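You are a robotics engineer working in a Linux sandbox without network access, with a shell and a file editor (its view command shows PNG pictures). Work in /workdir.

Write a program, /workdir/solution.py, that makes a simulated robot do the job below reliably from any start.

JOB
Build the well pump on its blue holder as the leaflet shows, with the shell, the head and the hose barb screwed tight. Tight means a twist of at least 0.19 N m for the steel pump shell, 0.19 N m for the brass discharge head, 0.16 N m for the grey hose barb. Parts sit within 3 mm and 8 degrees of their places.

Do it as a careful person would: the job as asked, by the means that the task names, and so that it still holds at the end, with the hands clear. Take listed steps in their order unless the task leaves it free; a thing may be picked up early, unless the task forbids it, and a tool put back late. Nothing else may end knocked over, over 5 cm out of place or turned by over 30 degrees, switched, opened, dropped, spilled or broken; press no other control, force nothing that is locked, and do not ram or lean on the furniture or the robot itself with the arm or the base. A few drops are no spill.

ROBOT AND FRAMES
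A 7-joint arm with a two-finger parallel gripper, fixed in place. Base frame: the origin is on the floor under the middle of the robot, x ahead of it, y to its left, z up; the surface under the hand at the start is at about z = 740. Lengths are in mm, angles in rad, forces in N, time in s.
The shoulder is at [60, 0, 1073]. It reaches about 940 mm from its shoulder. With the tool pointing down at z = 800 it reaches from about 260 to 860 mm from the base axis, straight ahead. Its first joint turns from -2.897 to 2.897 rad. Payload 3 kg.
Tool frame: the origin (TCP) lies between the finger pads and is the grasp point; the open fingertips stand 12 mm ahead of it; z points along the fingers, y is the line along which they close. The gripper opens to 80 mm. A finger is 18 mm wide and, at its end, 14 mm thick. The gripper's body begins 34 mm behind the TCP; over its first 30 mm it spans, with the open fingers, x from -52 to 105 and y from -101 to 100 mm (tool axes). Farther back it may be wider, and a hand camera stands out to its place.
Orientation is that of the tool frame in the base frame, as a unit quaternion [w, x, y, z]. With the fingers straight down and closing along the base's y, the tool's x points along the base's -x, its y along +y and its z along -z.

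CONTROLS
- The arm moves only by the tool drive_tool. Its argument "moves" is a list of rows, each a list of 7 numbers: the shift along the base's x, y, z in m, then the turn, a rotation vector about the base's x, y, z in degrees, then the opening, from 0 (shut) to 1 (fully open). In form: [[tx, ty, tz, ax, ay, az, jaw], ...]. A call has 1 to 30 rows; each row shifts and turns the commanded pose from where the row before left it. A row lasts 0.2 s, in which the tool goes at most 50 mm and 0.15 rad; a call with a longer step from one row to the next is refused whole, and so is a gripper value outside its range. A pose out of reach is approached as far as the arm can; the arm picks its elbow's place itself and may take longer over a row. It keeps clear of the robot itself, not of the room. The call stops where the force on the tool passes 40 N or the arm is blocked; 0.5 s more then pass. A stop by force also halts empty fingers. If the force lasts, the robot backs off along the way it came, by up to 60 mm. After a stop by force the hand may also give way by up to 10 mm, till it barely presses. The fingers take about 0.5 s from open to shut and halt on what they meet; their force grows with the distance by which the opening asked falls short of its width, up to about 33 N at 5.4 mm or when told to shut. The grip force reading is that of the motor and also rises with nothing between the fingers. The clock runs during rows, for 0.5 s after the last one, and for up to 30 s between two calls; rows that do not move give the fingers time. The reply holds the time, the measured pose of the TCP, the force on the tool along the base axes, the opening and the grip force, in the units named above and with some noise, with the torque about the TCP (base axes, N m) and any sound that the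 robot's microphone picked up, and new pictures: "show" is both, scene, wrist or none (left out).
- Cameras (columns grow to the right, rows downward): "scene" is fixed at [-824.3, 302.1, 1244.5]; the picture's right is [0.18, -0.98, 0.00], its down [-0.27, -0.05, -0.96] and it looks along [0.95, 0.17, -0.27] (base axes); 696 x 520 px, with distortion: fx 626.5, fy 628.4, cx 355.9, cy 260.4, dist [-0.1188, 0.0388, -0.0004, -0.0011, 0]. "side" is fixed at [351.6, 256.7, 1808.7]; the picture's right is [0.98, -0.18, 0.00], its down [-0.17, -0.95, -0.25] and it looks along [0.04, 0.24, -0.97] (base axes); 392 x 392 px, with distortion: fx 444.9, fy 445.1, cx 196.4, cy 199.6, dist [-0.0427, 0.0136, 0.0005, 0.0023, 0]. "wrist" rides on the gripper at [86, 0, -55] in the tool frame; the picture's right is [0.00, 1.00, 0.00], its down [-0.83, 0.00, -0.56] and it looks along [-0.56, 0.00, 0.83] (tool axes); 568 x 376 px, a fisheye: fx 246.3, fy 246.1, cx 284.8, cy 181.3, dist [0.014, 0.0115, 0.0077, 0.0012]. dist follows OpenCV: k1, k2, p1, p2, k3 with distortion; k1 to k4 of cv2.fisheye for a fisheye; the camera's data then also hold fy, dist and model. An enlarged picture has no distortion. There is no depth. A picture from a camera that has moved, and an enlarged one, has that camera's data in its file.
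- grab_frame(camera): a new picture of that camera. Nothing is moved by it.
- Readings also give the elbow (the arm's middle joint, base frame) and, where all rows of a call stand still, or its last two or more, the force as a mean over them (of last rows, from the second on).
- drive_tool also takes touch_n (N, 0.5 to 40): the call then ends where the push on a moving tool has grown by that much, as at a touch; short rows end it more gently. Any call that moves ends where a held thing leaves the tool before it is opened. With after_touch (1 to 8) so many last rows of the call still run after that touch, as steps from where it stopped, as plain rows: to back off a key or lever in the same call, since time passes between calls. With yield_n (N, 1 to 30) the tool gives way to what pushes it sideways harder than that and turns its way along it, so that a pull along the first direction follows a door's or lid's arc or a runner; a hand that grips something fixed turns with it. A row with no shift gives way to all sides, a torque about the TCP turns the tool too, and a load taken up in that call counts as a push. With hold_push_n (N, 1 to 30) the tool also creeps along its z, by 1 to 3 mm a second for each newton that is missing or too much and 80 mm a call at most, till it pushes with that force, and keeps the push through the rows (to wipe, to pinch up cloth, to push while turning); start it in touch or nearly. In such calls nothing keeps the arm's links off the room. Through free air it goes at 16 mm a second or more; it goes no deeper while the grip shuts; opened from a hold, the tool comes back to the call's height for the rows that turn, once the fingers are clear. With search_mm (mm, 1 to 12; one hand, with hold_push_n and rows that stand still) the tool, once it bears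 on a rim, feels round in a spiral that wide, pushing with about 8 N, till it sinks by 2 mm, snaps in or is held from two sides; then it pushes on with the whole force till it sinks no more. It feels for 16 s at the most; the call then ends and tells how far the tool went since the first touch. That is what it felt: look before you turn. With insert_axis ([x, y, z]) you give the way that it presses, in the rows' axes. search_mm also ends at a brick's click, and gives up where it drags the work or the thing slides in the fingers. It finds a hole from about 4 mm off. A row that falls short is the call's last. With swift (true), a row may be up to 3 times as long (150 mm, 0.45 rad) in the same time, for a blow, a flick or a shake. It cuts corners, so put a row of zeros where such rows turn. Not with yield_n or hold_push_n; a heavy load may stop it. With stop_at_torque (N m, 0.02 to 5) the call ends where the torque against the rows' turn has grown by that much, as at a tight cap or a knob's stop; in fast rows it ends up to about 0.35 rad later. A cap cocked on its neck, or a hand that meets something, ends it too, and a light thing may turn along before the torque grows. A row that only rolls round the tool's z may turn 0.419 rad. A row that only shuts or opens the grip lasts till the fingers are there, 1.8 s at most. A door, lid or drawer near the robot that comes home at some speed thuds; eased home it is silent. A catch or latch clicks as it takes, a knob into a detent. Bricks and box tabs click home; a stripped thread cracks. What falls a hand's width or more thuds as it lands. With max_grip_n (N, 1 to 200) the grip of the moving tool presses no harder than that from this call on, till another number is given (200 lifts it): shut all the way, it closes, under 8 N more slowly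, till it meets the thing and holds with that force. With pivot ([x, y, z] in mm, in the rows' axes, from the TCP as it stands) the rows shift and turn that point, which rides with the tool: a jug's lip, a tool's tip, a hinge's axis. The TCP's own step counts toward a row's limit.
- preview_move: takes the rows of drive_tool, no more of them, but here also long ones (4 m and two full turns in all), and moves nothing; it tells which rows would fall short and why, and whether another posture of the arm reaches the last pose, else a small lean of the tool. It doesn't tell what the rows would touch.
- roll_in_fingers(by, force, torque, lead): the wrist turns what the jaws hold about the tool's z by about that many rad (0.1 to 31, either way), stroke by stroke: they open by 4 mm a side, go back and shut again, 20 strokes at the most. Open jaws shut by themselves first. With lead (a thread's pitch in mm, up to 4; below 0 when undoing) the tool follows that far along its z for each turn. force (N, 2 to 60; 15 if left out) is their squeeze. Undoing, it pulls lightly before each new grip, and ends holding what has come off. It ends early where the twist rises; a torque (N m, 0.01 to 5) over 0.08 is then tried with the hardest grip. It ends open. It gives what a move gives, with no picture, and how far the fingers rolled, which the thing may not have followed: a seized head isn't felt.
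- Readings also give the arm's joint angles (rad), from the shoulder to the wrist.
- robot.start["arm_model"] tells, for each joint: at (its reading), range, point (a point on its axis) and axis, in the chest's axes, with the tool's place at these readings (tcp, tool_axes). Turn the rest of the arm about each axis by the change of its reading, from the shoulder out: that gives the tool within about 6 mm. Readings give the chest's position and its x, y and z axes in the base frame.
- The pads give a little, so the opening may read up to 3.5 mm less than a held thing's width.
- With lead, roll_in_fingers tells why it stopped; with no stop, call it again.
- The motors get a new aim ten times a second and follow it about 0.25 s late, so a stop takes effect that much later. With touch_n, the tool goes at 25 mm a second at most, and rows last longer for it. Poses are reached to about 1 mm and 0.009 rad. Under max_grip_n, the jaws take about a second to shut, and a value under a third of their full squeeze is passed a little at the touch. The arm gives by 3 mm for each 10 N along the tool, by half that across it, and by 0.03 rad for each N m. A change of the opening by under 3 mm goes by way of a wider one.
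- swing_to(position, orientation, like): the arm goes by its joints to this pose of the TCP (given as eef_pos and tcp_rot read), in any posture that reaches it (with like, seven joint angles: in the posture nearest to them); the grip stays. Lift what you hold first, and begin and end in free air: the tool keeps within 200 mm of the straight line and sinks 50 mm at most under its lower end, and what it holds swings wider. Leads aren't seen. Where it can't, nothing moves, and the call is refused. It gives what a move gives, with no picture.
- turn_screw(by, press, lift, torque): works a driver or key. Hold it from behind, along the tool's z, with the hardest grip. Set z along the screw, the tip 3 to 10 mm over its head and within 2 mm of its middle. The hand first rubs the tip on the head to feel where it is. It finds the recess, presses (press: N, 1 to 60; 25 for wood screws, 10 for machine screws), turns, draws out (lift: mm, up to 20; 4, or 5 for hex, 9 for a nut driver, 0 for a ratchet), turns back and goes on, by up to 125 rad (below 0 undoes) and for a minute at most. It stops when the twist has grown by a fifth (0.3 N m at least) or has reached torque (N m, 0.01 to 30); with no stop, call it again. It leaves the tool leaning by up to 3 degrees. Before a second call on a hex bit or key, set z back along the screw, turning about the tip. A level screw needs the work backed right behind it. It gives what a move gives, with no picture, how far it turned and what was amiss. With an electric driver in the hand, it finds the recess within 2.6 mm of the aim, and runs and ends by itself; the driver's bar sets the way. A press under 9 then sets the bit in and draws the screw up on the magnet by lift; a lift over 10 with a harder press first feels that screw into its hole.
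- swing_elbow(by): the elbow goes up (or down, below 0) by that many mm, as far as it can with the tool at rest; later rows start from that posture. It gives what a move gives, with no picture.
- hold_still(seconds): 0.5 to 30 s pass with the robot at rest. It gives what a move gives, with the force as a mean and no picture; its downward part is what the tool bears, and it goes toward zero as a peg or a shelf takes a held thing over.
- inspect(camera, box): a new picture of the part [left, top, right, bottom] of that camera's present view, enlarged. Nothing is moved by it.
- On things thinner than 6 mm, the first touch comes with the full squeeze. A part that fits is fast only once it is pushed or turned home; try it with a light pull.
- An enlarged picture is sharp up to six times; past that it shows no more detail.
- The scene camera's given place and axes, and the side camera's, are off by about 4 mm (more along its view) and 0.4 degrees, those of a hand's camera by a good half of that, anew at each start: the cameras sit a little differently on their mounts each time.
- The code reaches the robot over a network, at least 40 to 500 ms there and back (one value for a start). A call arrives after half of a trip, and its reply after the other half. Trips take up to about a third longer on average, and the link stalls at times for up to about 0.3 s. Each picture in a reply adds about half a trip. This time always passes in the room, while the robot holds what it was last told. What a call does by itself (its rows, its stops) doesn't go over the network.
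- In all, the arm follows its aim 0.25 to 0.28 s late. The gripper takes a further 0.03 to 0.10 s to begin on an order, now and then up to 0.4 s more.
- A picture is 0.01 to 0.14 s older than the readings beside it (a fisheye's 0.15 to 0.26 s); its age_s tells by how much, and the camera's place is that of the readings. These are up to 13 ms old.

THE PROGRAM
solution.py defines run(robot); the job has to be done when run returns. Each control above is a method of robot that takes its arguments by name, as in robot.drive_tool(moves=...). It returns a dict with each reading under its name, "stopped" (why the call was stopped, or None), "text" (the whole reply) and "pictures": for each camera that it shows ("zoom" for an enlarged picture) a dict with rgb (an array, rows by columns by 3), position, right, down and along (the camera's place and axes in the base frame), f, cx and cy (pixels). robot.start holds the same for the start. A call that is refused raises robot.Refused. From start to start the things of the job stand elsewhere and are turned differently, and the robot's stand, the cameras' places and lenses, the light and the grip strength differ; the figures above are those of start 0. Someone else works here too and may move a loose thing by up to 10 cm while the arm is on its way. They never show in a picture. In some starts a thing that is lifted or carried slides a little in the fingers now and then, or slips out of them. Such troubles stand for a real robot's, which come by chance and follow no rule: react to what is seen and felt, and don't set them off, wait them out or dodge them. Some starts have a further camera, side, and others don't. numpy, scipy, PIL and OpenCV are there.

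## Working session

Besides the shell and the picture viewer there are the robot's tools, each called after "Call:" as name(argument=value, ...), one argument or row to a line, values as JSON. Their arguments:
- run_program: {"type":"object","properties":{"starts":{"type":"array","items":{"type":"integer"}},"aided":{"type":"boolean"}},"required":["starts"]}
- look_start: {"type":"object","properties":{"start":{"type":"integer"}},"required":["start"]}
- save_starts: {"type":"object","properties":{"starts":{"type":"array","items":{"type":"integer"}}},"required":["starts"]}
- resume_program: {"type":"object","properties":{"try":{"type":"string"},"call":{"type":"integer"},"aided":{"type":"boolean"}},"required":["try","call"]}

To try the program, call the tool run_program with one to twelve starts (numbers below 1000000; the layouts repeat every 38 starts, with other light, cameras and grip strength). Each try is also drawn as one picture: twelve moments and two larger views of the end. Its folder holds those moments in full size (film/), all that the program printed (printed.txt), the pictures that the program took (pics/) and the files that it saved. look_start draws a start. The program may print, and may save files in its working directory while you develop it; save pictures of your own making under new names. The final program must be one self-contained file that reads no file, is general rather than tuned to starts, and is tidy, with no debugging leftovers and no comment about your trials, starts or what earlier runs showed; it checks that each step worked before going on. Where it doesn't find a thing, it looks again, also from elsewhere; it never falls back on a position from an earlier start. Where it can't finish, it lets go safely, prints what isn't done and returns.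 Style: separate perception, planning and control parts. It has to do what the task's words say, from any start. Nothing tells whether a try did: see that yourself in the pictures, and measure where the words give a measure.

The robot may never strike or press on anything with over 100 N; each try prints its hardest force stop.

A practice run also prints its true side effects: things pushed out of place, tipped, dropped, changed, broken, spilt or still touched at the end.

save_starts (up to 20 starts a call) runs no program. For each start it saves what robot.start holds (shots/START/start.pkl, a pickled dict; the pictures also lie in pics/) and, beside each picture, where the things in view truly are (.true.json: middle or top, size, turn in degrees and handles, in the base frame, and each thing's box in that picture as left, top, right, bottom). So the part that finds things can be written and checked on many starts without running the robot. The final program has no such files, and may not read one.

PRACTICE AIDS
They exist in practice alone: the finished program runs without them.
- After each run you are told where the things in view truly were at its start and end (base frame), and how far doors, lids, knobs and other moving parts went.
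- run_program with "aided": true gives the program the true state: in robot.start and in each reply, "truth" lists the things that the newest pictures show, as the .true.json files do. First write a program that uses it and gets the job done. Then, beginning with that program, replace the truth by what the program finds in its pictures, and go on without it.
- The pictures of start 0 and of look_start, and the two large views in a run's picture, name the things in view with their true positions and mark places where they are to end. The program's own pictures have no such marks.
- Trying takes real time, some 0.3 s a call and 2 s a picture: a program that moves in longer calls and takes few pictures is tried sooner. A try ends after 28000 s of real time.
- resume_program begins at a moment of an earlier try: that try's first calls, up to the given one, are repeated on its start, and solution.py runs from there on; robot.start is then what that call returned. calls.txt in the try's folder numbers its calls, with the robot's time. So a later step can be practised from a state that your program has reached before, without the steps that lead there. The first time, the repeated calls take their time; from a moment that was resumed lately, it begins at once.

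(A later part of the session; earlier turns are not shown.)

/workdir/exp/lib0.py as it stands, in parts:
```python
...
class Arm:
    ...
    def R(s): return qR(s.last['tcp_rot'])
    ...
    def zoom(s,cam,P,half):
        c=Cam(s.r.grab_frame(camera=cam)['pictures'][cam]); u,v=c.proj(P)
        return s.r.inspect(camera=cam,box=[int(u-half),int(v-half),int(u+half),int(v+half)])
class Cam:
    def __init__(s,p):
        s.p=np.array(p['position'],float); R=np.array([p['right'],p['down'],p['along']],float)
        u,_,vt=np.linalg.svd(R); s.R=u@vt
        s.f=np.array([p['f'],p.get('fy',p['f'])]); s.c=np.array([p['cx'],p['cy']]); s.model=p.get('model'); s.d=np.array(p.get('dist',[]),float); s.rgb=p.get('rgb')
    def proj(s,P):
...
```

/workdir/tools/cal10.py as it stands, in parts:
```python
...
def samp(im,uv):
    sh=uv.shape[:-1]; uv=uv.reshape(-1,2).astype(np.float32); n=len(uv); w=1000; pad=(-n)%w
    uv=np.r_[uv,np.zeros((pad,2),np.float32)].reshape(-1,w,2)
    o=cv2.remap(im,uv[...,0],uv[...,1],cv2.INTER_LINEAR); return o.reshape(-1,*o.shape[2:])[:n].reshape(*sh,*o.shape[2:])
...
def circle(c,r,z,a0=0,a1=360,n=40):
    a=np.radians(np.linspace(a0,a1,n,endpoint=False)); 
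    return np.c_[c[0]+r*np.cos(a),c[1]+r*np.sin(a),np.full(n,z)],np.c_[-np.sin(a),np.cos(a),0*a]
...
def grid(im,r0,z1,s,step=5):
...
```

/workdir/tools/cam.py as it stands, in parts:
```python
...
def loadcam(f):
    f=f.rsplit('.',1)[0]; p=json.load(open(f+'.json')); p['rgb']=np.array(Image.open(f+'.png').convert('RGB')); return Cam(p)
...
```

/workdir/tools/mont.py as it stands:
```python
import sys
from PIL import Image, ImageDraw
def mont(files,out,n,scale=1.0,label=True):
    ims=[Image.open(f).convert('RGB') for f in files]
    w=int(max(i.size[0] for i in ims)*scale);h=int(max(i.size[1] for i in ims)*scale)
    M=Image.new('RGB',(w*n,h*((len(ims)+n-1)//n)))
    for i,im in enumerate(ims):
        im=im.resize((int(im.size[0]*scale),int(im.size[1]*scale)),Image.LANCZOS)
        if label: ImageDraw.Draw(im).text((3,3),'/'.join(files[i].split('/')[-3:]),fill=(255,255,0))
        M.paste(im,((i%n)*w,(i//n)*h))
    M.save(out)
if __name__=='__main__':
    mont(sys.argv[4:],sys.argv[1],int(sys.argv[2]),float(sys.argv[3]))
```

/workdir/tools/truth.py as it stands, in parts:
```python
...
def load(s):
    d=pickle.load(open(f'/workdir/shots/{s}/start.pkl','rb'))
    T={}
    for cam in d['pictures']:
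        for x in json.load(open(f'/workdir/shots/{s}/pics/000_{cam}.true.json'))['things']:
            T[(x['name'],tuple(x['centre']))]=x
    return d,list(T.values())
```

Call:
run_program(
  starts=[10],
)

```text
start 10: the program ran to its end; ended at 246 s after 221 calls; force stops 1, the hardest at 40 N; side effects: none; picture: runs/007_start10/film.png
truly, at the start (base frame, mm): intake screen middle [564.0, 541.0, 751.0], turned -106.0 degrees; cream impeller middle [142.0, 591.0, 750.0], turned 176.0 degrees; black diffuser middle [62.0, 346.0, 752.0], turned 171.0 degrees; cream impeller middle [475.0, 516.0, 750.0], turned 20.0 degrees; black diffuser middle [134.0, 318.0, 752.0], turned 179.0 degrees; cream impeller middle [72.0, 427.0, 750.0], turned -60.0 degrees; black diffuser middle [75.0, 527.0, 752.0], turned 45.0 degrees; cream impeller middle [203.0, 561.0, 750.0], turned 72.0 degrees; black diffuser middle [217.0, 442.0, 752.0], turned -87.0 degrees; green top bearing middle [434.0, 443.0, 750.0], turned -3.0 degrees; orange check poppet middle [411.0, 627.0, 752.0], turned 16.0 degrees; steel pump shell middle [595.0, 672.0, 794.0], turned 157.0 degrees; brass discharge head middle [347.0, 356.0, 762.0], turned -176.0 degrees; grey hose barb middle [323.0, 652.0, 762.0], turned -142.0 degrees
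truly, at the end (base frame, mm): intake screen middle [317.0, 542.0, 814.0], turned -105.0 degrees; cream impeller middle [315.0, 538.0, 883.0], turned -180.0 degrees; black diffuser middle [145.0, 335.0, 752.0], turned 175.0 degrees; cream impeller middle [315.0, 538.0, 843.0], turned 0.0 degrees; black diffuser middle [316.0, 537.0, 861.0], turned 177.0 degrees; cream impeller middle [315.0, 538.0, 903.0], turned -60.0 degrees; black diffuser middle [315.0, 539.0, 894.0], turned 45.0 degrees; cream impeller middle [315.0, 538.0, 863.0], turned 120.0 degrees; black diffuser middle [315.0, 536.0, 841.0], turned -139.0 degrees; green top bearing middle [317.0, 539.0, 916.0], turned -2.0 degrees; orange check poppet middle [411.0, 627.0, 752.0], turned 16.0 degrees; steel pump shell middle [595.0, 672.0, 794.0], turned 157.0 degrees; brass discharge head middle [347.0, 356.0, 762.0], turned -176.0 degrees; grey hose barb middle [323.0, 652.0, 762.0], turned -142.0 degrees; well pump leaflet middle [294.0, 814.0, 873.0], turned 6.0 degrees; long copper riser middle [708.0, 574.0, 782.0], turned 0.0 degrees
5] [-0.1  -0.06 -0.1 ] F[0.5, -0.2, -0.3] T[0.03, 0.01, 0.03] op47.4 ff14.2 q[0.958, 0.63, 0.508, 2.218, -0.714, 0.456, 0.995] stop:None
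off [-0.50421199  0.         21.49918996]
settle 0 t218.0 p[315.0, 539.3, 930.9] err [-0.3  0.3 -0.6] [-0.06  0.1   0.  ] F[-0.4, 0.1, 0.1] T[0.0, -0.01, 0.0] op47.4 ff14.0 q[0.454, 0.41, 0.71, 2.018, -0.356, 0.838, 0.319] stop:None
t221.1 p[314.5, 539.1, 903.5] err [-0.8  0.1 27.5] [-0.06  0.1   0.  ] F[0.4, 0.4, 1.1] T[-0.02, 0.03, -0.01] op47.4 ff13.6 q[0.482, 0.461, 0.675, 2.026, -0.4, 0.789, 0.347] stop:stopped in row 12: the force on the tool changed by as much as was asked; the commanded pose now lies on the row's line, as far along as the tool got
   | stops so far: 1, the hardest at 40 N | stopped in row 12: the force on the tool changed by as much as was asked; the commanded pose now lies on the row's line, as far along as the tool got
t222.5 p[314.5, 539.1, 903.6] err [0.  0.  0.1] [0. 0. 0.] F[0.8, -0.1, 0.3] T[0.0, 0.0, -0.01] op55.6 ff0.1 q[0.482, 0.461, 0.675, 2.026, -0.4, 0.789, 0.347] stop:None
   | mean force: [0.09, -0.14, 0.09] | stops so far: 1, the hardest at 40 N
settle 3 t232.6 p[433.2, 442.7, 762.9] err [-0.8 -0.3 -0.1] [0.  0.  0.1] F[0.1, 0.0, -0.1] T[0.02, -0.04, -0.02] op32.1 ff0.0 q[0.405, 0.695, 0.433, 2.044, -0.569, 0.524, 0.204] stop:None
t234.5 p[433.4, 443.1, 763.4] err [-0.6  0.1  0.4] [0.  0.  0.1] F[0.2, 0.5, 0.3] T[-0.01, 0.0, -0.02] op16.9 ff13.7 q[0.405, 0.695, 0.435, 2.042, -0.569, 0.524, 0.204] stop:None
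off [-0.21239654  0.         23.4       ]
settle 1 t241.3 p[315.6, 539.5, 933.6] err [0.2 0.3 0.2] [0.  0.  0.1] F[0.4, -0.2, 0.3] T[0.01, 0.0, 0.0] op16.9 ff13.5 q[0.466, 0.403, 0.698, 2.016, -0.346, 0.841, 0.311] stop:None
t242.8 p[315.9, 539.3, 929.0] err [ 0.5  0.1 29. ] [-0.06  0.1   0.1 ] F[0.8, 0.6, 0.1] T[0.0, -0.02, 0.01] op16.9 ff13.3 q[0.469, 0.41, 0.693, 2.018, -0.353, 0.834, 0.314] stop:stopped in row 4: the force on the tool changed by as much as was asked; the commanded pose now lies on the row's line, as far along as the tool got
   | stops so far: 1, the hardest at 40 N | stopped in row 4: the force on the tool changed by as much as was asked; the commanded pose now lies on the row's line, as far along as the tool got
t244.3 p[315.4, 538.7, 929.3] err [-0.5 -0.6  0.3] [0. 0. 0.] F[-0.9, 0.7, 0.2] T[0.01, 0.04, 0.0] op24.0 ff0.2 q[0.469, 0.408, 0.693, 2.021, -0.351, 0.833, 0.314] stop:None
   | mean force: [0.0, -0.21, 0.12] | stops so far: 1, the hardest at 40 N
```

```bash
cd /workdir; head -42 runs/007_start10/printed.txt | sed 's/ q\[[^]]*\]//; s/; the commanded.*//' | cut -c1-200; python3 tools/mont.py /tmp/a.png 5 0.55 $(ls runs/007_start10/pics/*zoom.png | head -20)
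```

```text
settle 1 t7.9 p[564.2, 541.3, 766.4] err [0.2 0.3 0.4] [-0.2  -0.11 -0.25] F[0.8, 0.0, 1.0] T[0.04, -0.03, -0.01] op69.1 ff0.1 stop:None
t9.7 p[564.7, 540.9, 766.5] err [ 0.7 -0.1  0.5] [-0.2  -0.11  0.26] F[0.1, -0.1, -0.1] T[-0.04, -0.02, 0.04] op53.2 ff13.5 stop:None
off [ 0.20725121  0.         26.49803686]
settle 1 t17.1 p[315.3, 539.4, 937.2] err [-0.4 -0.2  0.7] [-0.1  -0.06  0.26] F[0.2, 0.2, -0.2] T[0.0, 0.02, 0.02] op53.2 ff14.2 stop:None
t22.1 p[316.1, 540.1, 875.3] err [ 0.4  0.5 -0.7] [-0.1  -0.06  0.26] F[-0.5, 0.6, 0.4] T[-0.04, -0.02, -0.02] op53.2 ff13.7 stop:None
   | 
t23.6 p[316.1, 540.1, 875.8] err [ 0.4  0.5 -0.2] [-0.1  -0.06  0.26] F[-0.4, -0.4, 0.4] T[-0.01, -0.02, -0.01] op61.0 ff0.1 stop:None
   | mean force: [-0.04, -0.12, -0.37]
settle 3 t33.2 p[475.0, 515.6, 760.4] err [ 0.  -0.4  0.4] [-0.01 -0.16  0.02] F[-0.6, -0.3, -0.7] T[-0.02, 0.0, 0.02] op30.4 ff0.1 stop:None
t35.2 p[475.0, 515.6, 760.5] err [ 0.  -0.4  0.5] [-0.01 -0.16  0.02] F[-1.2, 0.2, -0.3] T[0.02, -0.02, -0.01] op13.3 ff14.2 stop:None
off [-0.3889077   0.         20.49981964]
settle 2 t43.0 p[315.6, 538.9, 931.1] err [ 0.2 -0.2  0.6] [-0.06  0.1  -0.16] F[-0.7, 1.0, -1.0] T[-0.01, -0.02, -0.02] op13.3 ff14.3 stop:None
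t45.7 p[315.1, 537.8, 907.4] err [-0.3 -1.3 31.4] [-0.21  0.14  0.  ] F[-2.0, -2.7, -1.0] T[0.01, -0.01, 0.01] op13.3 ff13.6 stop:stopped in row 10: the force on the tool changed by as much as was ask
   | stopped in row 10: the force on the tool changed by as much as was asked
t47.4 p[314.9, 539.3, 907.4] err [-0.2  1.5  0. ] [0. 0. 0.] F[0.0, -0.4, 1.2] T[-0.04, -0.01, 0.01] op22.1 ff0.1 stop:None
   | mean force: [-0.4, -1.24, 0.25]
settle 1 t55.4 p[216.8, 442.3, 761.5] err [-0.2  0.3 -0.5] [-0.07 -0.09  0.36] F[-0.4, 0.2, -0.7] T[-0.01, -0.01, -0.01] op62.4 ff0.0 stop:None
t57.4 p[216.7, 442.0, 762.1] err [-0.3  0.   0.1] [-0.07 -0.09  0.36] F[0.0, 0.8, 0.0] T[0.02, 0.0, 0.03] op47.4 ff12.9 stop:None
off [ 0.06810585  0.         22.10044836]
settle 2 t65.6 p[315.4, 539.3, 932.6] err [-0.2 -0.2  0.5] [0.1  0.06 0.26] F[0.0, -0.3, -0.4] T[0.0, 0.01, 0.02] op47.4 ff12.7 stop:None
t70.3 p[315.9, 540.6, 873.9] err [ 0.3  1.1 -2.1] [0.1  0.06 0.26] F[0.9, 0.1, -0.6] T[0.01, 0.0, -0.02] op47.4 ff12.6 stop:None
   | 
t71.8 p[315.5, 539.7, 874.2] err [-0.1  0.2 -1.8] [-0.14 -0.21  0.26] F[-0.2, -0.2, 1.0] T[0.03, 0.02, -0.01] op55.4 ff0.1 stop:None
   | mean force: [-0.1, -0.02, 0.0]
settle 2 t80.9 p[202.9, 560.9, 759.6] err [-0.1 -0.1 -0.4] [ 0.13 -0.1  -0.07] F[0.0, -0.4, -0.3] T[-0.03, -0.01, -0.01] op30.4 ff0.1 stop:None
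t82.8 p[203.3, 561.2, 759.6] err [ 0.3  0.2 -0.4] [ 0.13 -0.1  -0.07] F[-0.6, -0.3, -1.1] T[-0.02, 0.04, 0.0] op13.4 ff14.2 stop:None
off [ 0.37791652  0.         19.59894829]
settle 2 t91.3 p[315.8, 539.3, 928.9] err [ 0.1 -0.4 -0.7] [0. 0. 0.] F[0.3, 0.2, 0.1] T[-0.01, 0.03, -0.01] op13.4 ff13.6 stop:None
t92.6 p[315.0, 540.1, 924.5] err [-0.7  0.4 48.5] [0. 0. 0.] F[0.0, -0.6, 1.0] T[0.01, 0.0, 0.0] op13.4 ff13.9 stop:stopped in row 3: the force on the tool changed by as much as was asked
   | stopped in row 3: the force on the tool changed by as much as was asked
t94.5 p[315.1, 540.0, 924.4] err [ 0.1 -0.1 -0.1] [0. 0. 0.] F[0.1, -0.3, 0.8] T[0.01, 0.01, 0.0] op22.1 ff0.0 stop:None
   | mean force: [-0.02, 0.1, 0.01]
settle 1 t102.9 p[133.8, 318.0, 762.0] err [-0.2  0.   0. ] [-0.1  -0.06  0.  ] F[0.1, -0.6, -0.3] T[0.04, 0.01, -0.01] op63.3 ff0.1 stop:None
t104.8 p[133.8, 317.7, 762.7] err [-0.2 -0.3  0.7] [-0.04 -0.16 -0.1 ] F[0.0, 0.1, -0.7] T[-0.01, -0.01, 0.0] op47.4 ff14.2 stop:None
off [-0.34316744  0.         22.70023524]
settle 3 t114.3 p[315.8, 539.1, 932.0] err [ 0.4 -0.  -0.7] [-0.1  -0.06 -0.16] F[-1.2, 0.6, 0.3] T[0.0, -0.01, 0.02] op47.4 ff13.7 stop:None
t119.0 p[315.9, 538.0, 874.0] err [ 0.5 -1.1 -2. ] [-0.1  -0.06 -0.16] F[-0.6, 0.3, -0.3] T[-0.05, 0.0, -0.01] op47.4 ff14.3 stop:None
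   | 
t120.3 p[315.9, 538.0, 874.0] err [ 0.5 -1.1 -2. ] [-0.1  -0.06 -0.16] F[0.7, 0.6, 0.6] T[-0.02, 0.01, 0.0] op55.5 ff0.1 stop:None
   | mean force: [0.11, 0.02, 0.13]
settle 3 t130.5 p[141.1, 591.1, 760.6] err [-0.9  0.1  0.6] [ 0.15  0.21 -0.05] F[0.1, -0.4, -0.3] T[0.0, 0.02, -0.01] op29.3 ff0.1 stop:None
t132.4 p[141.2, 591.0, 760.5] err [-0.8  0.   0.5] [ 0.15  0.21 -0.05] F[0.1, 0.8, -0.2] T[0.03, -0.01, 0.01] op13.1 ff12.6 stop:None
```

View /tmp/a.png

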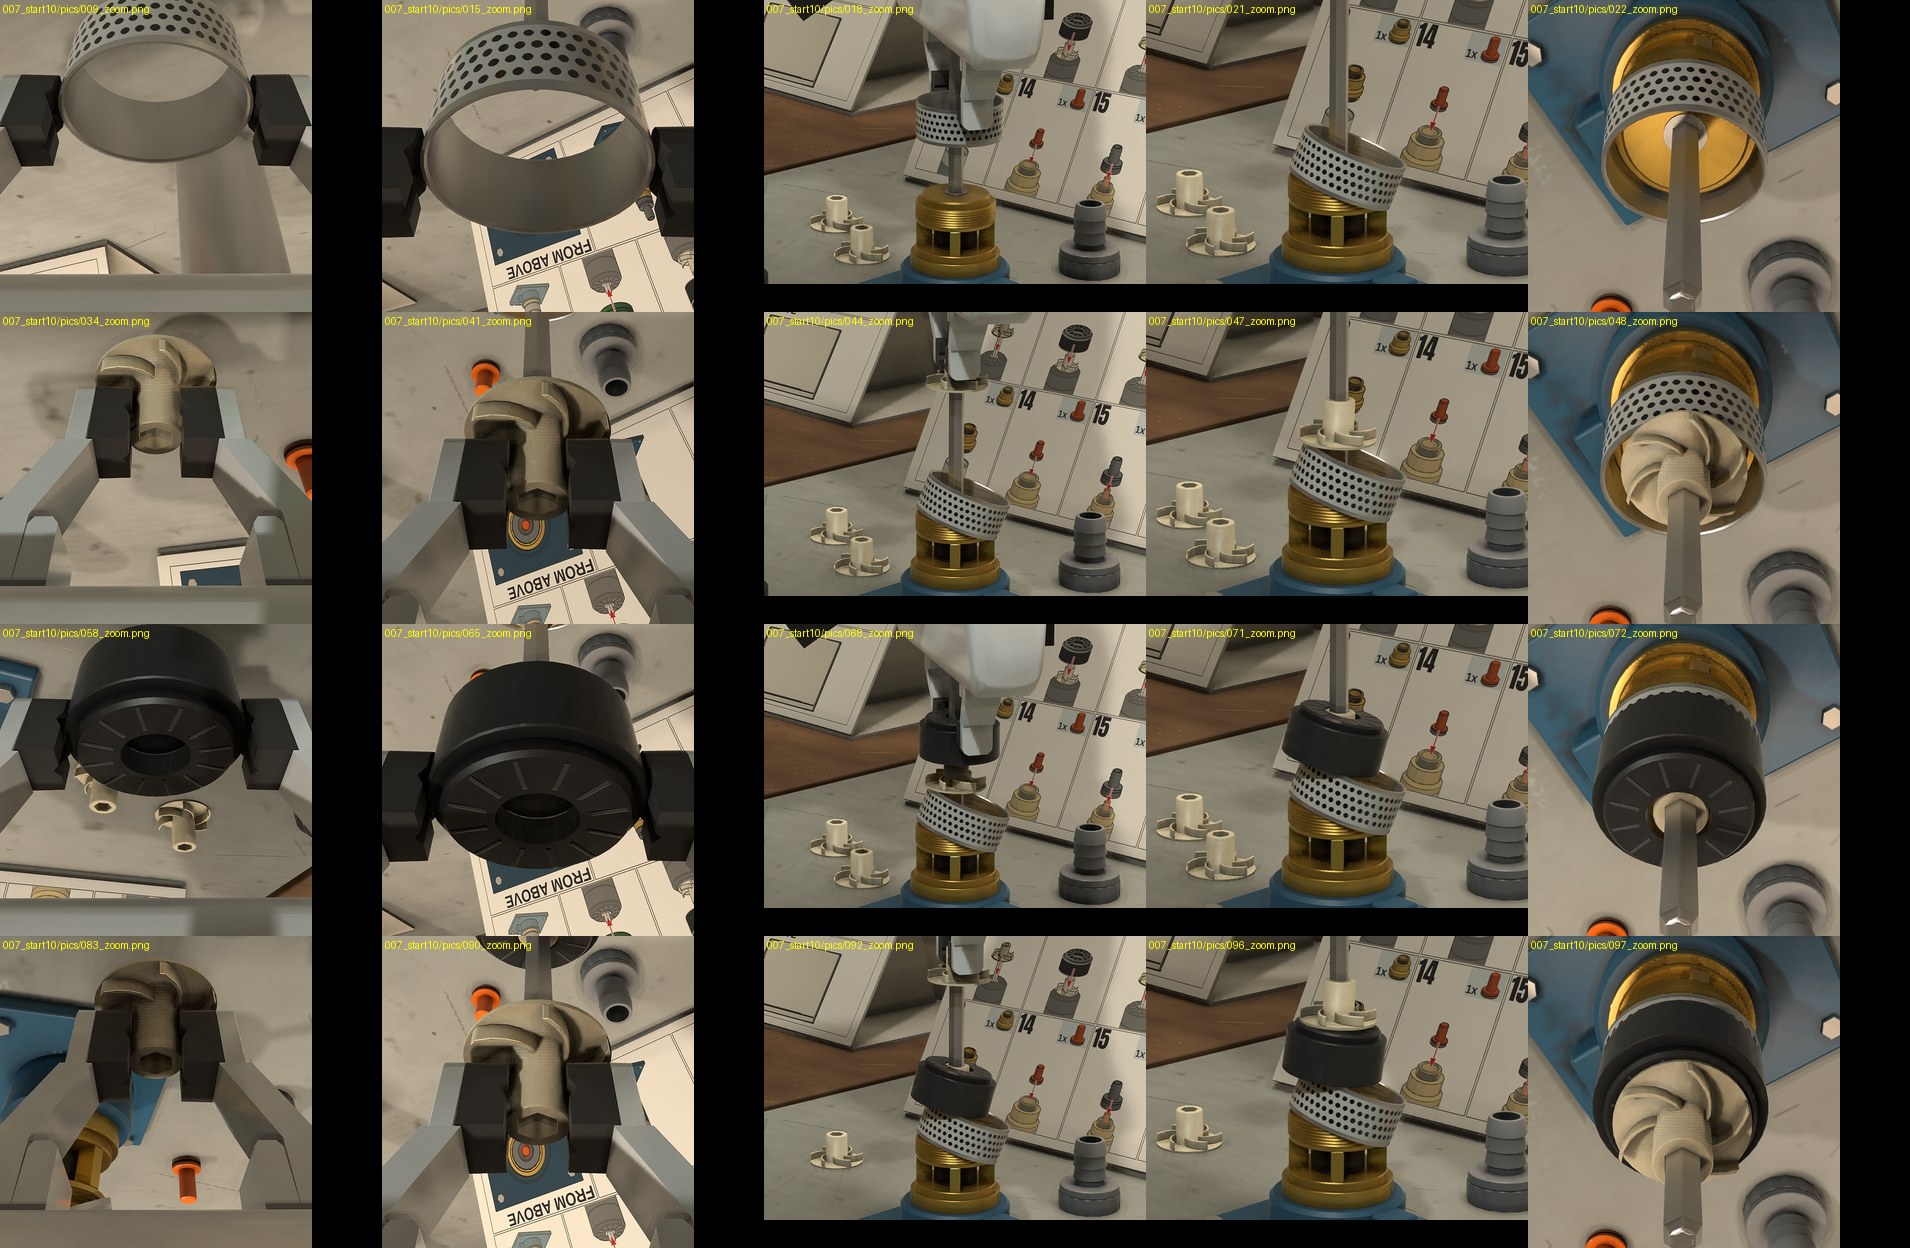

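```bash
cd /workdir; python3 - <<'E'
import sys; sys.path.insert(0,'tools')
from cal10 import *
out=[]
for f,p,yaw,ax in (('023',[306.7,547.1,959.8],47,0),('015',[307,546.4,960.1],-43,1)):
    c=loadcam(f'runs/004_start10/pics/{f}_zoom.png'); p=np.array(p)+[-5.5,7,0]
    u=-np.array([np.cos(np.radians(yaw)),np.sin(np.radians(yaw)),0]) if ax==0 else np.array([-np.sin(np.radians(yaw)),np.cos(np.radians(yaw)),0])
    s=4; r,z=np.meshgrid(np.arange(-120,125,1/s),np.arange(190,-30,-1/s))
    im=samp(c.rgb,c.proj(p+r[...,None]*u+z[...,None]*np.array([0,0,1])))
    im=(255*(im/255)**.6).astype(np.uint8)
    out.append(grid(im,-120,190,s,10))
Image.fromarray(np.hstack(out)).save('/tmp/a.png')
E
```

```text
(no output)
```

View /tmp/a.png

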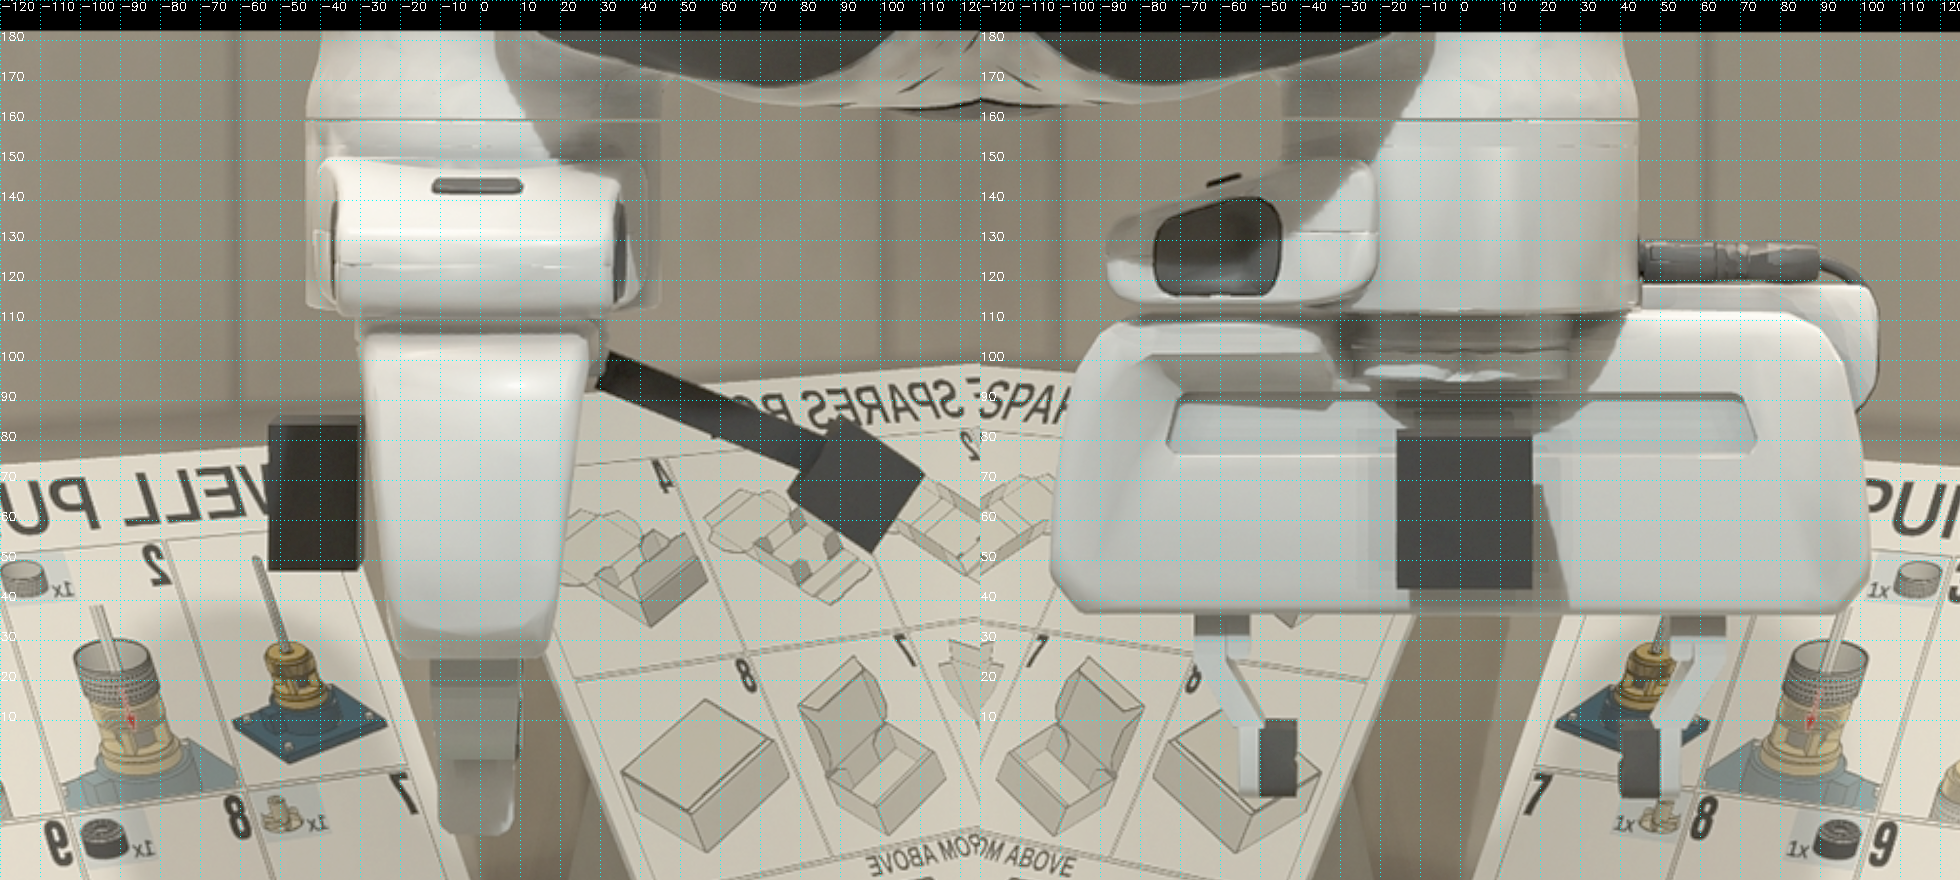

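```bash
cd /workdir; mkdir -p src; cat > src/a_geometry.py <<'E'
"""Builds the well pump on its blue holder, step by step as its leaflet shows.

Sections: geometry, the kit's drawings, perception, planning, control, the job.
Lengths are in mm and angles in rad, in the robot's base frame unless noted.
"""
from dataclasses import dataclass, field

import cv2
import numpy as np
from scipy.optimize import least_squares
from scipy.spatial.transform import Rotation

# =============================================================================
# Geometry
# =============================================================================

UP = np.array([0.0, 0.0, 1.0])
BENCH_Z = 740.0
rad = np.radians


def unit(v):
    return v / (np.linalg.norm(v, axis=-1, keepdims=True) + 1e-12)


def wrap(angle, period=2 * np.pi):
    return (angle + period / 2) % period - period / 2


def turn(vector):
    """The rotation matrix of a rotation vector."""
    return cv2.Rodrigues(np.asarray(vector, float))[0]


def turn_vector(matrix):
    return Rotation.from_matrix(matrix).as_rotvec()


def heading_vector(angle):
    return np.array([np.cos(angle), np.sin(angle), 0.0])


def bearing_of(v):
    return float(np.arctan2(v[1], v[0]))


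@dataclass(frozen=True, eq=False)
class Pose:
    """A rigid placement: p is the origin, the columns of R are the axes."""
    p: np.ndarray
    R: np.ndarray

    def __matmul__(self, other):
        return Pose(self.p + self.R @ other.p, self.R @ other.R)

    def inverse(self):
        return Pose(-self.R.T @ self.p, self.R.T)

    def to_world(self, points):
        return np.asarray(points, float) @ self.R.T + self.p

    def to_local(self, points):
        return (np.asarray(points, float) - self.p) @ self.R

    def shifted(self, shift):
        return Pose(self.p + shift, self.R)

    def at_height(self, z):
        return Pose(np.array([self.p[0], self.p[1], z]), self.R)

    def nudged(self, step):
        """Shifted by step[:3] and turned about its origin by step[3:], in its own axes."""
        return self @ Pose(np.asarray(step[:3], float), turn(step[3:]))

    def toward(self, other, share):
        swing = turn_vector(other.R @ self.R.T)
        return Pose(self.p + share * (other.p - self.p), turn(share * swing) @ self.R)

    @property
    def yaw(self):
        return bearing_of(self.R[:, 0])

    @property
    def tilt(self):
        return float(np.arccos(np.clip(self.R[2, 2], -1, 1)))


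def standing(xy, z=BENCH_Z, yaw=0.0):
    return Pose(np.array([xy[0], xy[1], z], float), turn(yaw * UP))


def hand_axes(heading, lean=0.0):
    """Tool axes with the camera side toward `heading` and the fingers leaning that way."""
    return turn(heading * UP) @ turn([0, -lean, 0]) @ np.diag([1.0, -1.0, -1.0])


def gap(a, b):
    """The level distance between two points."""
    return float(np.hypot(a[0] - b[0], a[1] - b[1]))
E
cat > src/b_kit.py <<'E'


# =============================================================================
# The kit's drawings
# =============================================================================

class Shape:
    """A turned part: its half section as (radius, height) corners, and its crisp rims."""
    CELL = 0.25

    def __init__(self, section, rims):
        self.section = np.array(section, float)
        self.rims = rims
        self.radius, self.height = self.section.max(axis=0)
        self.solid = np.zeros((int(self.height / self.CELL) + 3,
                               int(self.radius / self.CELL) + 3), np.uint8)
        cv2.fillPoly(self.solid, [np.round(self.section / self.CELL + [0, 1]).astype(np.int32)], 1)

    def hides(self, points, eye):
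        """Which of the points this solid hides from the eye, all in the part's frame."""
        steps = np.arange(1.2, 2 * self.radius + self.height, 0.7)
        rays = points[:, None] + unit(eye - points)[:, None] * steps[:, None]
        rows = np.round(rays[..., 2] / self.CELL + 1).astype(int)
        cols = np.round(np.hypot(rays[..., 0], rays[..., 1]) / self.CELL).astype(int)
        inside = self.solid[rows.clip(0, self.solid.shape[0] - 1),
                            cols.clip(0, self.solid.shape[1] - 1)]
        return inside.any(axis=1)


SHAPES = {
    "screen": Shape([(24.9, 0), (26.4, 0), (26.4, 22), (24.9, 22)],
                    [(26.4, 0), (24.9, 0), (26.3, 21.8), (25.0, 22)]),
    "impeller": Shape([(4.5, 0), (18, 0), (18, 1.2), (6.8, 1.2), (6.8, 19.5), (6.3, 20), (4.5, 20)],
                      [(18, 1.0), (6.6, 19.8)]),
    "diffuser": Shape([(21, 0), (23.5, 0), (23.5, 19.5), (23, 20), (20.7, 20), (20.7, 23), (19.7, 24),
                       (8.7, 24), (8.7, 18), (21, 18)],
                      [(23.5, 0), (23.5, 19.5), (20.7, 23), (8.7, 24)]),
    "bearing": Shape([(4, 0), (23.5, 0), (23.5, 9), (22.5, 10), (8.3, 10), (8.3, 19), (7.5, 20), (4, 20)],
                     [(23.5, 0), (23.5, 9), (8.3, 19), (4, 20)]),
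    "shell": Shape([(24.7, 0), (26.2, 0), (26.2, 108), (24.7, 108)],
                   [(26.2, 0), (26.1, 107.8), (24.8, 108)]),
    "head": Shape([(6, 0), (24.2, 0), (24.2, 8), (25.7, 8), (25.7, 15), (21.5, 18), (21.5, 33), (15.5, 33),
                   (15.5, 43), (14.5, 44), (11.5, 44), (11.5, 31), (6, 31)],
                  [(25.7, 8), (25.7, 15), (21.3, 33), (14.5, 44), (11.5, 43.3)]),
    "poppet": Shape([(0, 0), (10.5, 0), (10.5, 5.3), (9.8, 6), (6, 6), (6, 23), (5, 24), (0, 24)],
                    [(10.5, 0.5), (10.5, 5.3), (6, 23)]),
    "barb": Shape([(16, 0), (19.5, 0), (19.5, 17), (9.3, 17), (9.3, 21), (10.5, 21), (9.5, 29), (10.5, 29),
                   (9.5, 37), (10.5, 37), (9, 45), (7, 45), (7, 13), (16, 13)],
                  [(19.5, 0), (19.3, 17), (9, 45), (7, 45)]),
    "holder": Shape([(0, 0), (33, 0), (33, 28), (31, 30), (27, 30), (27, 38), (24.2, 38), (24.2, 69),
                     (23.2, 70), (20.7, 70), (20.7, 73), (19.7, 74), (7, 74), (7, 74.8), (4.3, 74.8),
                     (4.3, 164), (2.7, 166.3), (0, 166.3)],
                    [(33, 28), (27, 30), (19.7, 74), (7, 74.8)]),
}
PLATE_HALF = np.array([60.0, 48.0])
PLATE_TOP = 8.0
BOLT_PLACE = np.array([49.0, 37.0])
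BOLT_RADIUS, BOLT_TOP = 4.7, 11.2
SHAFT_RADIUS = 4.62
BORE_RADIUS = 5.0
E
cat > src/c_edges.py <<'E'


# =============================================================================
# Perception: pictures and edge fits
# =============================================================================

def sample(image, pixels):
    """Bilinear look-up at an array of (column, row) places; zero outside the image."""
    flat = pixels.reshape(-1, 2).astype(np.float32)
    padded = np.zeros((-(-len(flat) // 512) * 512 + 512, 2), np.float32)
    padded[:len(flat)] = flat
    values = cv2.remap(image, padded.reshape(-1, 512, 2), None, cv2.INTER_LINEAR)
    return values.reshape(-1, *image.shape[2:])[:len(flat)].reshape(*pixels.shape[:-1], *image.shape[2:])


class Camera:
    """A lens at a pose (x right, y down, z along the view)."""

    def __init__(self, data):
        u, _, vt = np.linalg.svd(np.array([data["right"], data["down"], data["along"]], float).T)
        self.given = self.pose = Pose(np.array(data["position"], float), u @ vt)
        self.focal = np.array([data["f"], data.get("fy", data["f"])], float)
        self.centre = np.array([data["cx"], data["cy"]], float)
        self.model, self.dist = data.get("model"), data.get("dist")
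        self.size = np.array(data["rgb"].shape[1::-1])

    def project(self, points, pose=None):
        q = (pose or self.pose).to_local(points)
        if self.model == "fisheye":
            r = np.hypot(q[..., 0], q[..., 1]) + 1e-9
            t = np.arctan2(r, q[..., 2])
            xy = q[..., :2] * (t * np.polyval([*self.dist[::-1], 1], t * t) / r)[..., None]
        else:
            xy = (q[..., :2] / np.maximum(q[..., 2:], 1e-3)).clip(-50, 50)
            if self.model is not None:
                k1, k2, p1, p2, k3 = self.dist
                x, y = xy[..., 0], xy[..., 1]
                r2 = np.minimum(x * x + y * y, 1.0)
                g = 1 + r2 * (k1 + r2 * (k2 + r2 * k3))
                xy = np.stack([x * g + 2 * p1 * x * y + p2 * (r2 + 2 * x * x),
                               y * g + p1 * (r2 + 2 * y * y) + 2 * p2 * x * y], axis=-1)
        return xy * self.focal + self.centre

    def scale_at(self, point):
        """Pixels per mm at a point."""
        distance = np.linalg.norm(point - self.pose.p)
        return self.focal[0] / (distance if self.model == "fisheye"
                                else max(self.pose.to_local(point)[2], 0.3 * distance))


class Picture(Camera):
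    """A camera's picture, with a mask of the pixels that show the room."""

    def __init__(self, data):
        super().__init__(data)
        self.rgb = np.ascontiguousarray(data["rgb"])
        self.log = np.log(self.rgb.astype(np.float32) + 15)
        self.free = np.zeros(self.rgb.shape[:2], np.float32)
        self.free[3:-3, 3:-3] = 1
        self._slopes = {}

    def hide(self, corners):
        """Marks the outline of a convex body as not showing the room."""
        if (self.pose.to_local(corners)[:, 2] > 1).all():
            hull = cv2.convexHull(self.project(corners).clip(-20000, 20000).astype(np.int32))
            cv2.fillConvexPoly(self.free, hull, 0)

    def shows(self, points):
        return sample(self.free, self.project(points)) > 0.99

    def colours(self, points):
        return sample(self.log, self.project(points))

    def slopes(self, blur):
        """Colour gradients along columns and rows, in units of the picture's grain."""
        blur = round(blur * 2) / 2
        if blur not in self._slopes:
            smooth = cv2.GaussianBlur(self.log, (0, 0), blur)
            gx, gy = cv2.Sobel(smooth, -1, 1, 0, scale=1 / 8), cv2.Sobel(smooth, -1, 0, 1, scale=1 / 8)
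            grain = np.percentile(np.sqrt((gx * gx + gy * gy).sum(axis=-1))[::4, ::4], 35)
            grain = np.float32(max(grain, 0.004 / blur))
            self._slopes[blur] = gx / grain, gy / grain
        return self._slopes[blur]

    def across(self, pixels, normals, blur):
        """The colour change across curves, less the change along them."""
        gx, gy = (sample(g, pixels) for g in self.slopes(blur))
        nx, ny = normals[..., :1], normals[..., 1:]
        return (np.linalg.norm(gx * nx + gy * ny, axis=-1)
                - np.linalg.norm(gy * nx - gx * ny, axis=-1))

    def trace(self, points, tangents):
        """The pixels of curve points, and the curves' normals there."""
        pixels = self.project(points)
        step = unit(self.project(points + 0.01 * tangents) - pixels)
        return pixels, np.stack([-step[:, 1], step[:, 0]], axis=-1)


def ring(radius, z, count=48):
    """Points and tangents of a level circle."""
    a = (np.arange(count) + 0.5) * 2 * np.pi / count
    return (np.stack([radius * np.cos(a), radius * np.sin(a), np.full(count, z)], axis=-1),
            np.stack([-np.sin(a), np.cos(a), np.zeros(count)], axis=-1))


def line(a, b, count):
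    a, b = np.asarray(a, float), np.asarray(b, float)
    return a + np.linspace(0.15, 0.85, count)[:, None] * (b - a), np.tile(unit(b - a), (count, 1))


def joined(curves):
    return tuple(np.concatenate(parts) for parts in zip(*curves))


def polygon(corners, count):
    return joined([line(a, b, count) for a, b in zip(corners, np.roll(corners, -1, axis=0))])


def hexagon(radius, z, centre=(0.0, 0.0), yaw=0.0):
    a = yaw + np.arange(6) * np.pi / 3
    return np.stack([centre[0] + radius * np.cos(a), centre[1] + radius * np.sin(a), np.full(6, z)], axis=-1)


def rectangle(half, z):
    return np.array([[sx * half[0], sy * half[1], z] for sx, sy in ((1, 1), (-1, 1), (-1, -1), (1, -1))])


def turned_edges(shape, eye):
    """The rims and the flanks' outlines of a turned part, in its own frame."""
    curves = [ring(r, z, int(24 + 1.6 * r)) for r, z in shape.rims]
    for (r0, z0), (r1, z1) in zip(shape.section, shape.section[1:]):
        if z1 - z0 > 6 and r0 == r1 and 5 < r0 < np.hypot(*eye[:2]):
            for side in (-1, 1):
                foot = r0 * heading_vector(bearing_of(eye) + side * np.arccos(r0 / np.hypot(*eye[:2])))
                curves.append(line(foot + z0 * UP, foot + z1 * UP, min(20, int((z1 - z0) / 2.5) + 1)))
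    return curves


def outline_of(kind, extra=()):
    """A function that gives the edges of a part that show from an eye point in its frame."""
    shape = SHAPES[kind]

    def outline(eye):
        points, tangents = joined(turned_edges(shape, eye) + list(extra))
        seen = ~shape.hides(points, eye)
        return points[seen], tangents[seen]
    return outline


def placed_edges(picture, outline, pose):
    """The outline's points in the part's frame that the picture shows, with pixels and normals."""
    points, tangents = outline(pose.to_local(picture.pose.p))
    seen = picture.shows(pose.to_world(points))
    points, tangents = points[seen], tangents[seen]
    return (points, *picture.trace(pose.to_world(points), tangents @ pose.R.T))


def edge_support(picture, pixels, normals, blur=1.0):
    """For each curve point, how surely an edge runs through it: 0 to 1."""
    strength = np.maximum(picture.across(pixels, normals, blur), 0)
    return strength ** 2 / (strength ** 2 + 3.0 ** 2)


def nearest_edges(picture, pixels, normals, reach):
    """For each curve point, the pixel of the best edge within reach across it, and its weight."""
    offsets = np.arange(-reach - 0.5, reach + 0.6, 0.5)
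    strength = picture.across(pixels[:, None] + offsets[:, None] * normals[:, None],
                              normals[:, None], 1.0 if reach < 5 else 1.5)
    before, here, after = strength[:, :-2], strength[:, 1:-1], strength[:, 2:]
    merit = np.where((here > before) & (here >= after) & (here > 0), np.sqrt(np.abs(here)), 0)
    best = (merit * np.exp(-(offsets[1:-1] / reach) ** 2)).argmax(axis=1)
    a, b, c, found = (v[np.arange(len(best)), best] for v in (before, here, after, merit))
    offset = offsets[1:-1][best] + 0.25 * ((a - c) / np.minimum(a - 2 * b + c, -1e-6)).clip(-1, 1)
    return pixels + offset[:, None] * normals, np.where(found > 0, b ** 2 / (b ** 2 + 3.0 ** 2), 0)


def best_shift(picture, outline, pose, shifts, blur):
    """The shift of the pose, among the given ones, with which its edges match best."""
    points, pixels, normals = placed_edges(picture, outline, pose)
    if len(points) < 10:
        return np.zeros(3)
    thin = slice(None, None, max(1, len(points) // 120))
    pixels = picture.project(pose.to_world(points[thin])[None] + shifts[:, None])
    support = edge_support(picture, pixels, normals[thin], blur)
    return shifts[support.mean(axis=1).argmax()]


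def grid_shifts(span, step, axes=((1, 0, 0), (0, 1, 0))):
    ticks = np.arange(-round(span / step), round(span / step) + 1) * step
    return np.stack(np.meshgrid(ticks, ticks), axis=-1).reshape(-1, 2) @ np.array(axes, float)


@dataclass
class Fit:
    pose: Pose
    match: float                # the share of the shown outline that lies on edges
    count: int                  # the outline points that were shown
    mount: np.ndarray = None


def fit_pose(pictures, outline, pose, spread, reach=1.5, mount=None):
    """Moves the pose until its outline lies on the pictures' edges.

    spread holds how far the pose may be off in its six own freedoms (0: fixed) and reach how
    far, in mm, edges are sought at first. With a mount, the camera's mount error is fitted too.
    """
    spread = np.array([*spread, *((3, 3, 3, 0.006, 0.006, 0.006) if mount is not None else (0,) * 6)], float)
    loose = spread > 0
    state = np.concatenate([np.zeros(6), np.zeros(6) if mount is None else mount])

    def misfit(values, found):
        state[loose] = values * spread[loose]
        moved = pose.nudged(state[:6])
        terms = [values]
        for picture, points, normals, edges, weights, tolerance in found:
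            view = picture.pose if mount is None else picture.given.nudged(state[6:])
            off = ((picture.project(moved.to_world(points), view) - edges) * normals).sum(axis=1) / tolerance
            terms.append(weights * off / (1 + off * off) ** 0.375)
        return np.concatenate(terms)

    for share in (1.0, 0.7, 0.45, 0.3, 0.2):
        found = []
        for picture in pictures:
            if mount is not None:
                picture.pose = picture.given.nudged(state[6:])
            points, pixels, normals = placed_edges(picture, outline, pose.nudged(state[:6]))
            span = max(2.0, share * reach * picture.scale_at(pose.p))
            if len(points):
                found.append((picture, points, normals, *nearest_edges(picture, pixels, normals, span), span / 2.5))
        if not found:
            return Fit(pose, 0.0, 0, mount)
        if loose.any():
            misfit(least_squares(misfit, state[loose] / spread[loose], args=(found,), max_nfev=12).x, found)
    pose = pose.nudged(state[:6])
    hits = np.concatenate([
        weights * (np.abs(((picture.project(pose.to_world(points)) - edges) * normals).sum(axis=1))
                   < max(1.0, 0.2 * picture.scale_at(pose.p)))
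        for picture, points, normals, edges, weights, _ in found])
    return Fit(pose, float(hits.mean()), len(hits), None if mount is None else state[6:].copy())


def fit_standing(picture, outline, pose, span):
    """Finds a thing that stands upright within `span` of the pose, at the pose's height."""
    scale = picture.scale_at(pose.p)
    step = max(0.6, 1.0 / scale, span / 22)
    pose = pose.shifted(best_shift(picture, outline, pose, grid_shifts(span, step), max(1.0, 0.6 * step * scale)))
    return fit_pose([picture], outline, pose, (5, 5, 0, 0, 0, 0), reach=1.5 * step)
E
cat > tools/dev.py <<'E'
import sys,glob,json,pickle,os,time
from PIL import Image
exec('\n'.join(open(f).read() for f in sorted(glob.glob('/workdir/src/*.py'))))
def loaddata(f):
    f=f.rsplit('.',1)[0]; p=json.load(open(f+'.json')); p['rgb']=np.array(Image.open(f+'.png').convert('RGB')); return p
def loadpic(f,mount=None):
    p=Picture(loaddata(f))
    if mount is not None: p.pose=p.given.nudged(mount)
    return p
def draw(pic,outline,pose,im=None,col=(255,0,0),gamma=.7):
    if im is None: im=(255*(pic.rgb/255)**gamma).astype(np.uint8)
    _,px,_=placed_edges(pic,outline,pose)
    for u,v in px: cv2.circle(im,(int(u*16),int(v*16)),14,col,-1,cv2.LINE_AA,4)
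    return im
def tile(ims,n,out='/tmp/a.png',scale=1):
    ims=[cv2.resize(i,None,fx=scale,fy=scale,interpolation=cv2.INTER_AREA) for i in ims]
    h=max(i.shape[0] for i in ims); w=max(i.shape[1] for i in ims); M=np.zeros((h*(-(-len(ims)//n)),w*n,3),np.uint8)
    for k,i in enumerate(ims): M[k//n*h:k//n*h+i.shape[0],k%n*w:k%n*w+i.shape[1]]=i
    Image.fromarray(M).save(out)
def text(im,s,y=16,col=(255,255,0),sc=.55): cv2.putText(im,s,(3,y),0,sc,col,1,cv2.LINE_AA); return im
M10=np.array([-0.2271,2.3164,2.7921,.0043,.0033,.0003])
E
cat > /tmp/t.py <<'E'
exec(open('/workdir/tools/dev.py').read())
bolts=[polygon(hexagon(BOLT_RADIUS,BOLT_TOP,c[:2]),2) for c in rectangle(BOLT_PLACE,0)]
shaft=[line(a,a+89*UP,8) for a in hexagon(SHAFT_RADIUS,75)]
ol=outline_of('holder',bolts+shaft+[polygon(rectangle(PLATE_HALF-.3,7.6),12)])
pics=[loadpic(f) for f in sorted(glob.glob('runs/006_start10/pics/*zoom.png'))]
t=time.time(); F=fit_pose(pics,ol,standing((315.5,539.4)),(5,5,5,0,0,.05),1.5,mount=M10); print(F,time.time()-t)
M=F.mount; np.save('/tmp/M10.npy',M)
ims=[draw(pics[i],ol,F.pose) for i in (0,1,16,18)]
P={'screen':((564,541),['064','066']),'impeller':((475,516),['072','074']),'bearing':((434,443),['080','082']),'poppet':((411,627),['088']),'barb':((323,652),['094']),'head':((347,356),['100','102']),'diffuser':((217,442),['108','110'])}
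for k,(xy,fs) in P.items():
    for f in fs:
        p=loadpic(f'runs/005_start10/pics/{f}_zoom.png',M); t=time.time()
        F1=fit_standing(p,outline_of(k),standing(xy,F.pose.p[2]),6); print(k,(F1.pose.p[:2]-xy).round(2),round(F1.match,2),F1.count,round(time.time()-t,2))
        ims.append(draw(p,outline_of(k),F1.pose))
tile(ims,4,scale=.85)
E
python3 /tmp/t.py
```

```text
Fit(pose=Pose(p=array([315.55996953, 539.42501224, 740.51918237]), R=array([[ 0.99999875, -0.00158061,  0.        ],
       [ 0.00158061,  0.99999875,  0.        ],
       [ 0.        ,  0.        ,  1.        ]])), match=0.7202191459959102, count=4700, mount=array([ 2.66358738e-02,  2.11253154e+00,  2.44852204e+00,  3.25901139e-03,
        2.53172457e-03, -7.44161611e-04])) 3.8815956115722656
screen [-0.21  0.72] 0.55 180 0.14
screen [0.21 0.9 ] 0.41 177 0.1
impeller [-0.84  1.5 ] 0.52 79 0.1
impeller [-0.53  1.71] 0.43 78 0.1
bearing [-0.34  1.29] 0.43 143 0.12
bearing [-0.33  1.08] 0.49 117 0.11
poppet [ 0.71 -0.25] 0.9 80 0.11
barb [0.05 0.37] 0.66 134 0.11
head [0.2  0.78] 0.46 189 0.12
head [-0.62  0.69] 0.63 168 0.11
diffuser [0.46 0.7 ] 0.64 155 0.1
diffuser [0.52 0.15] 0.5 133 0.1
```

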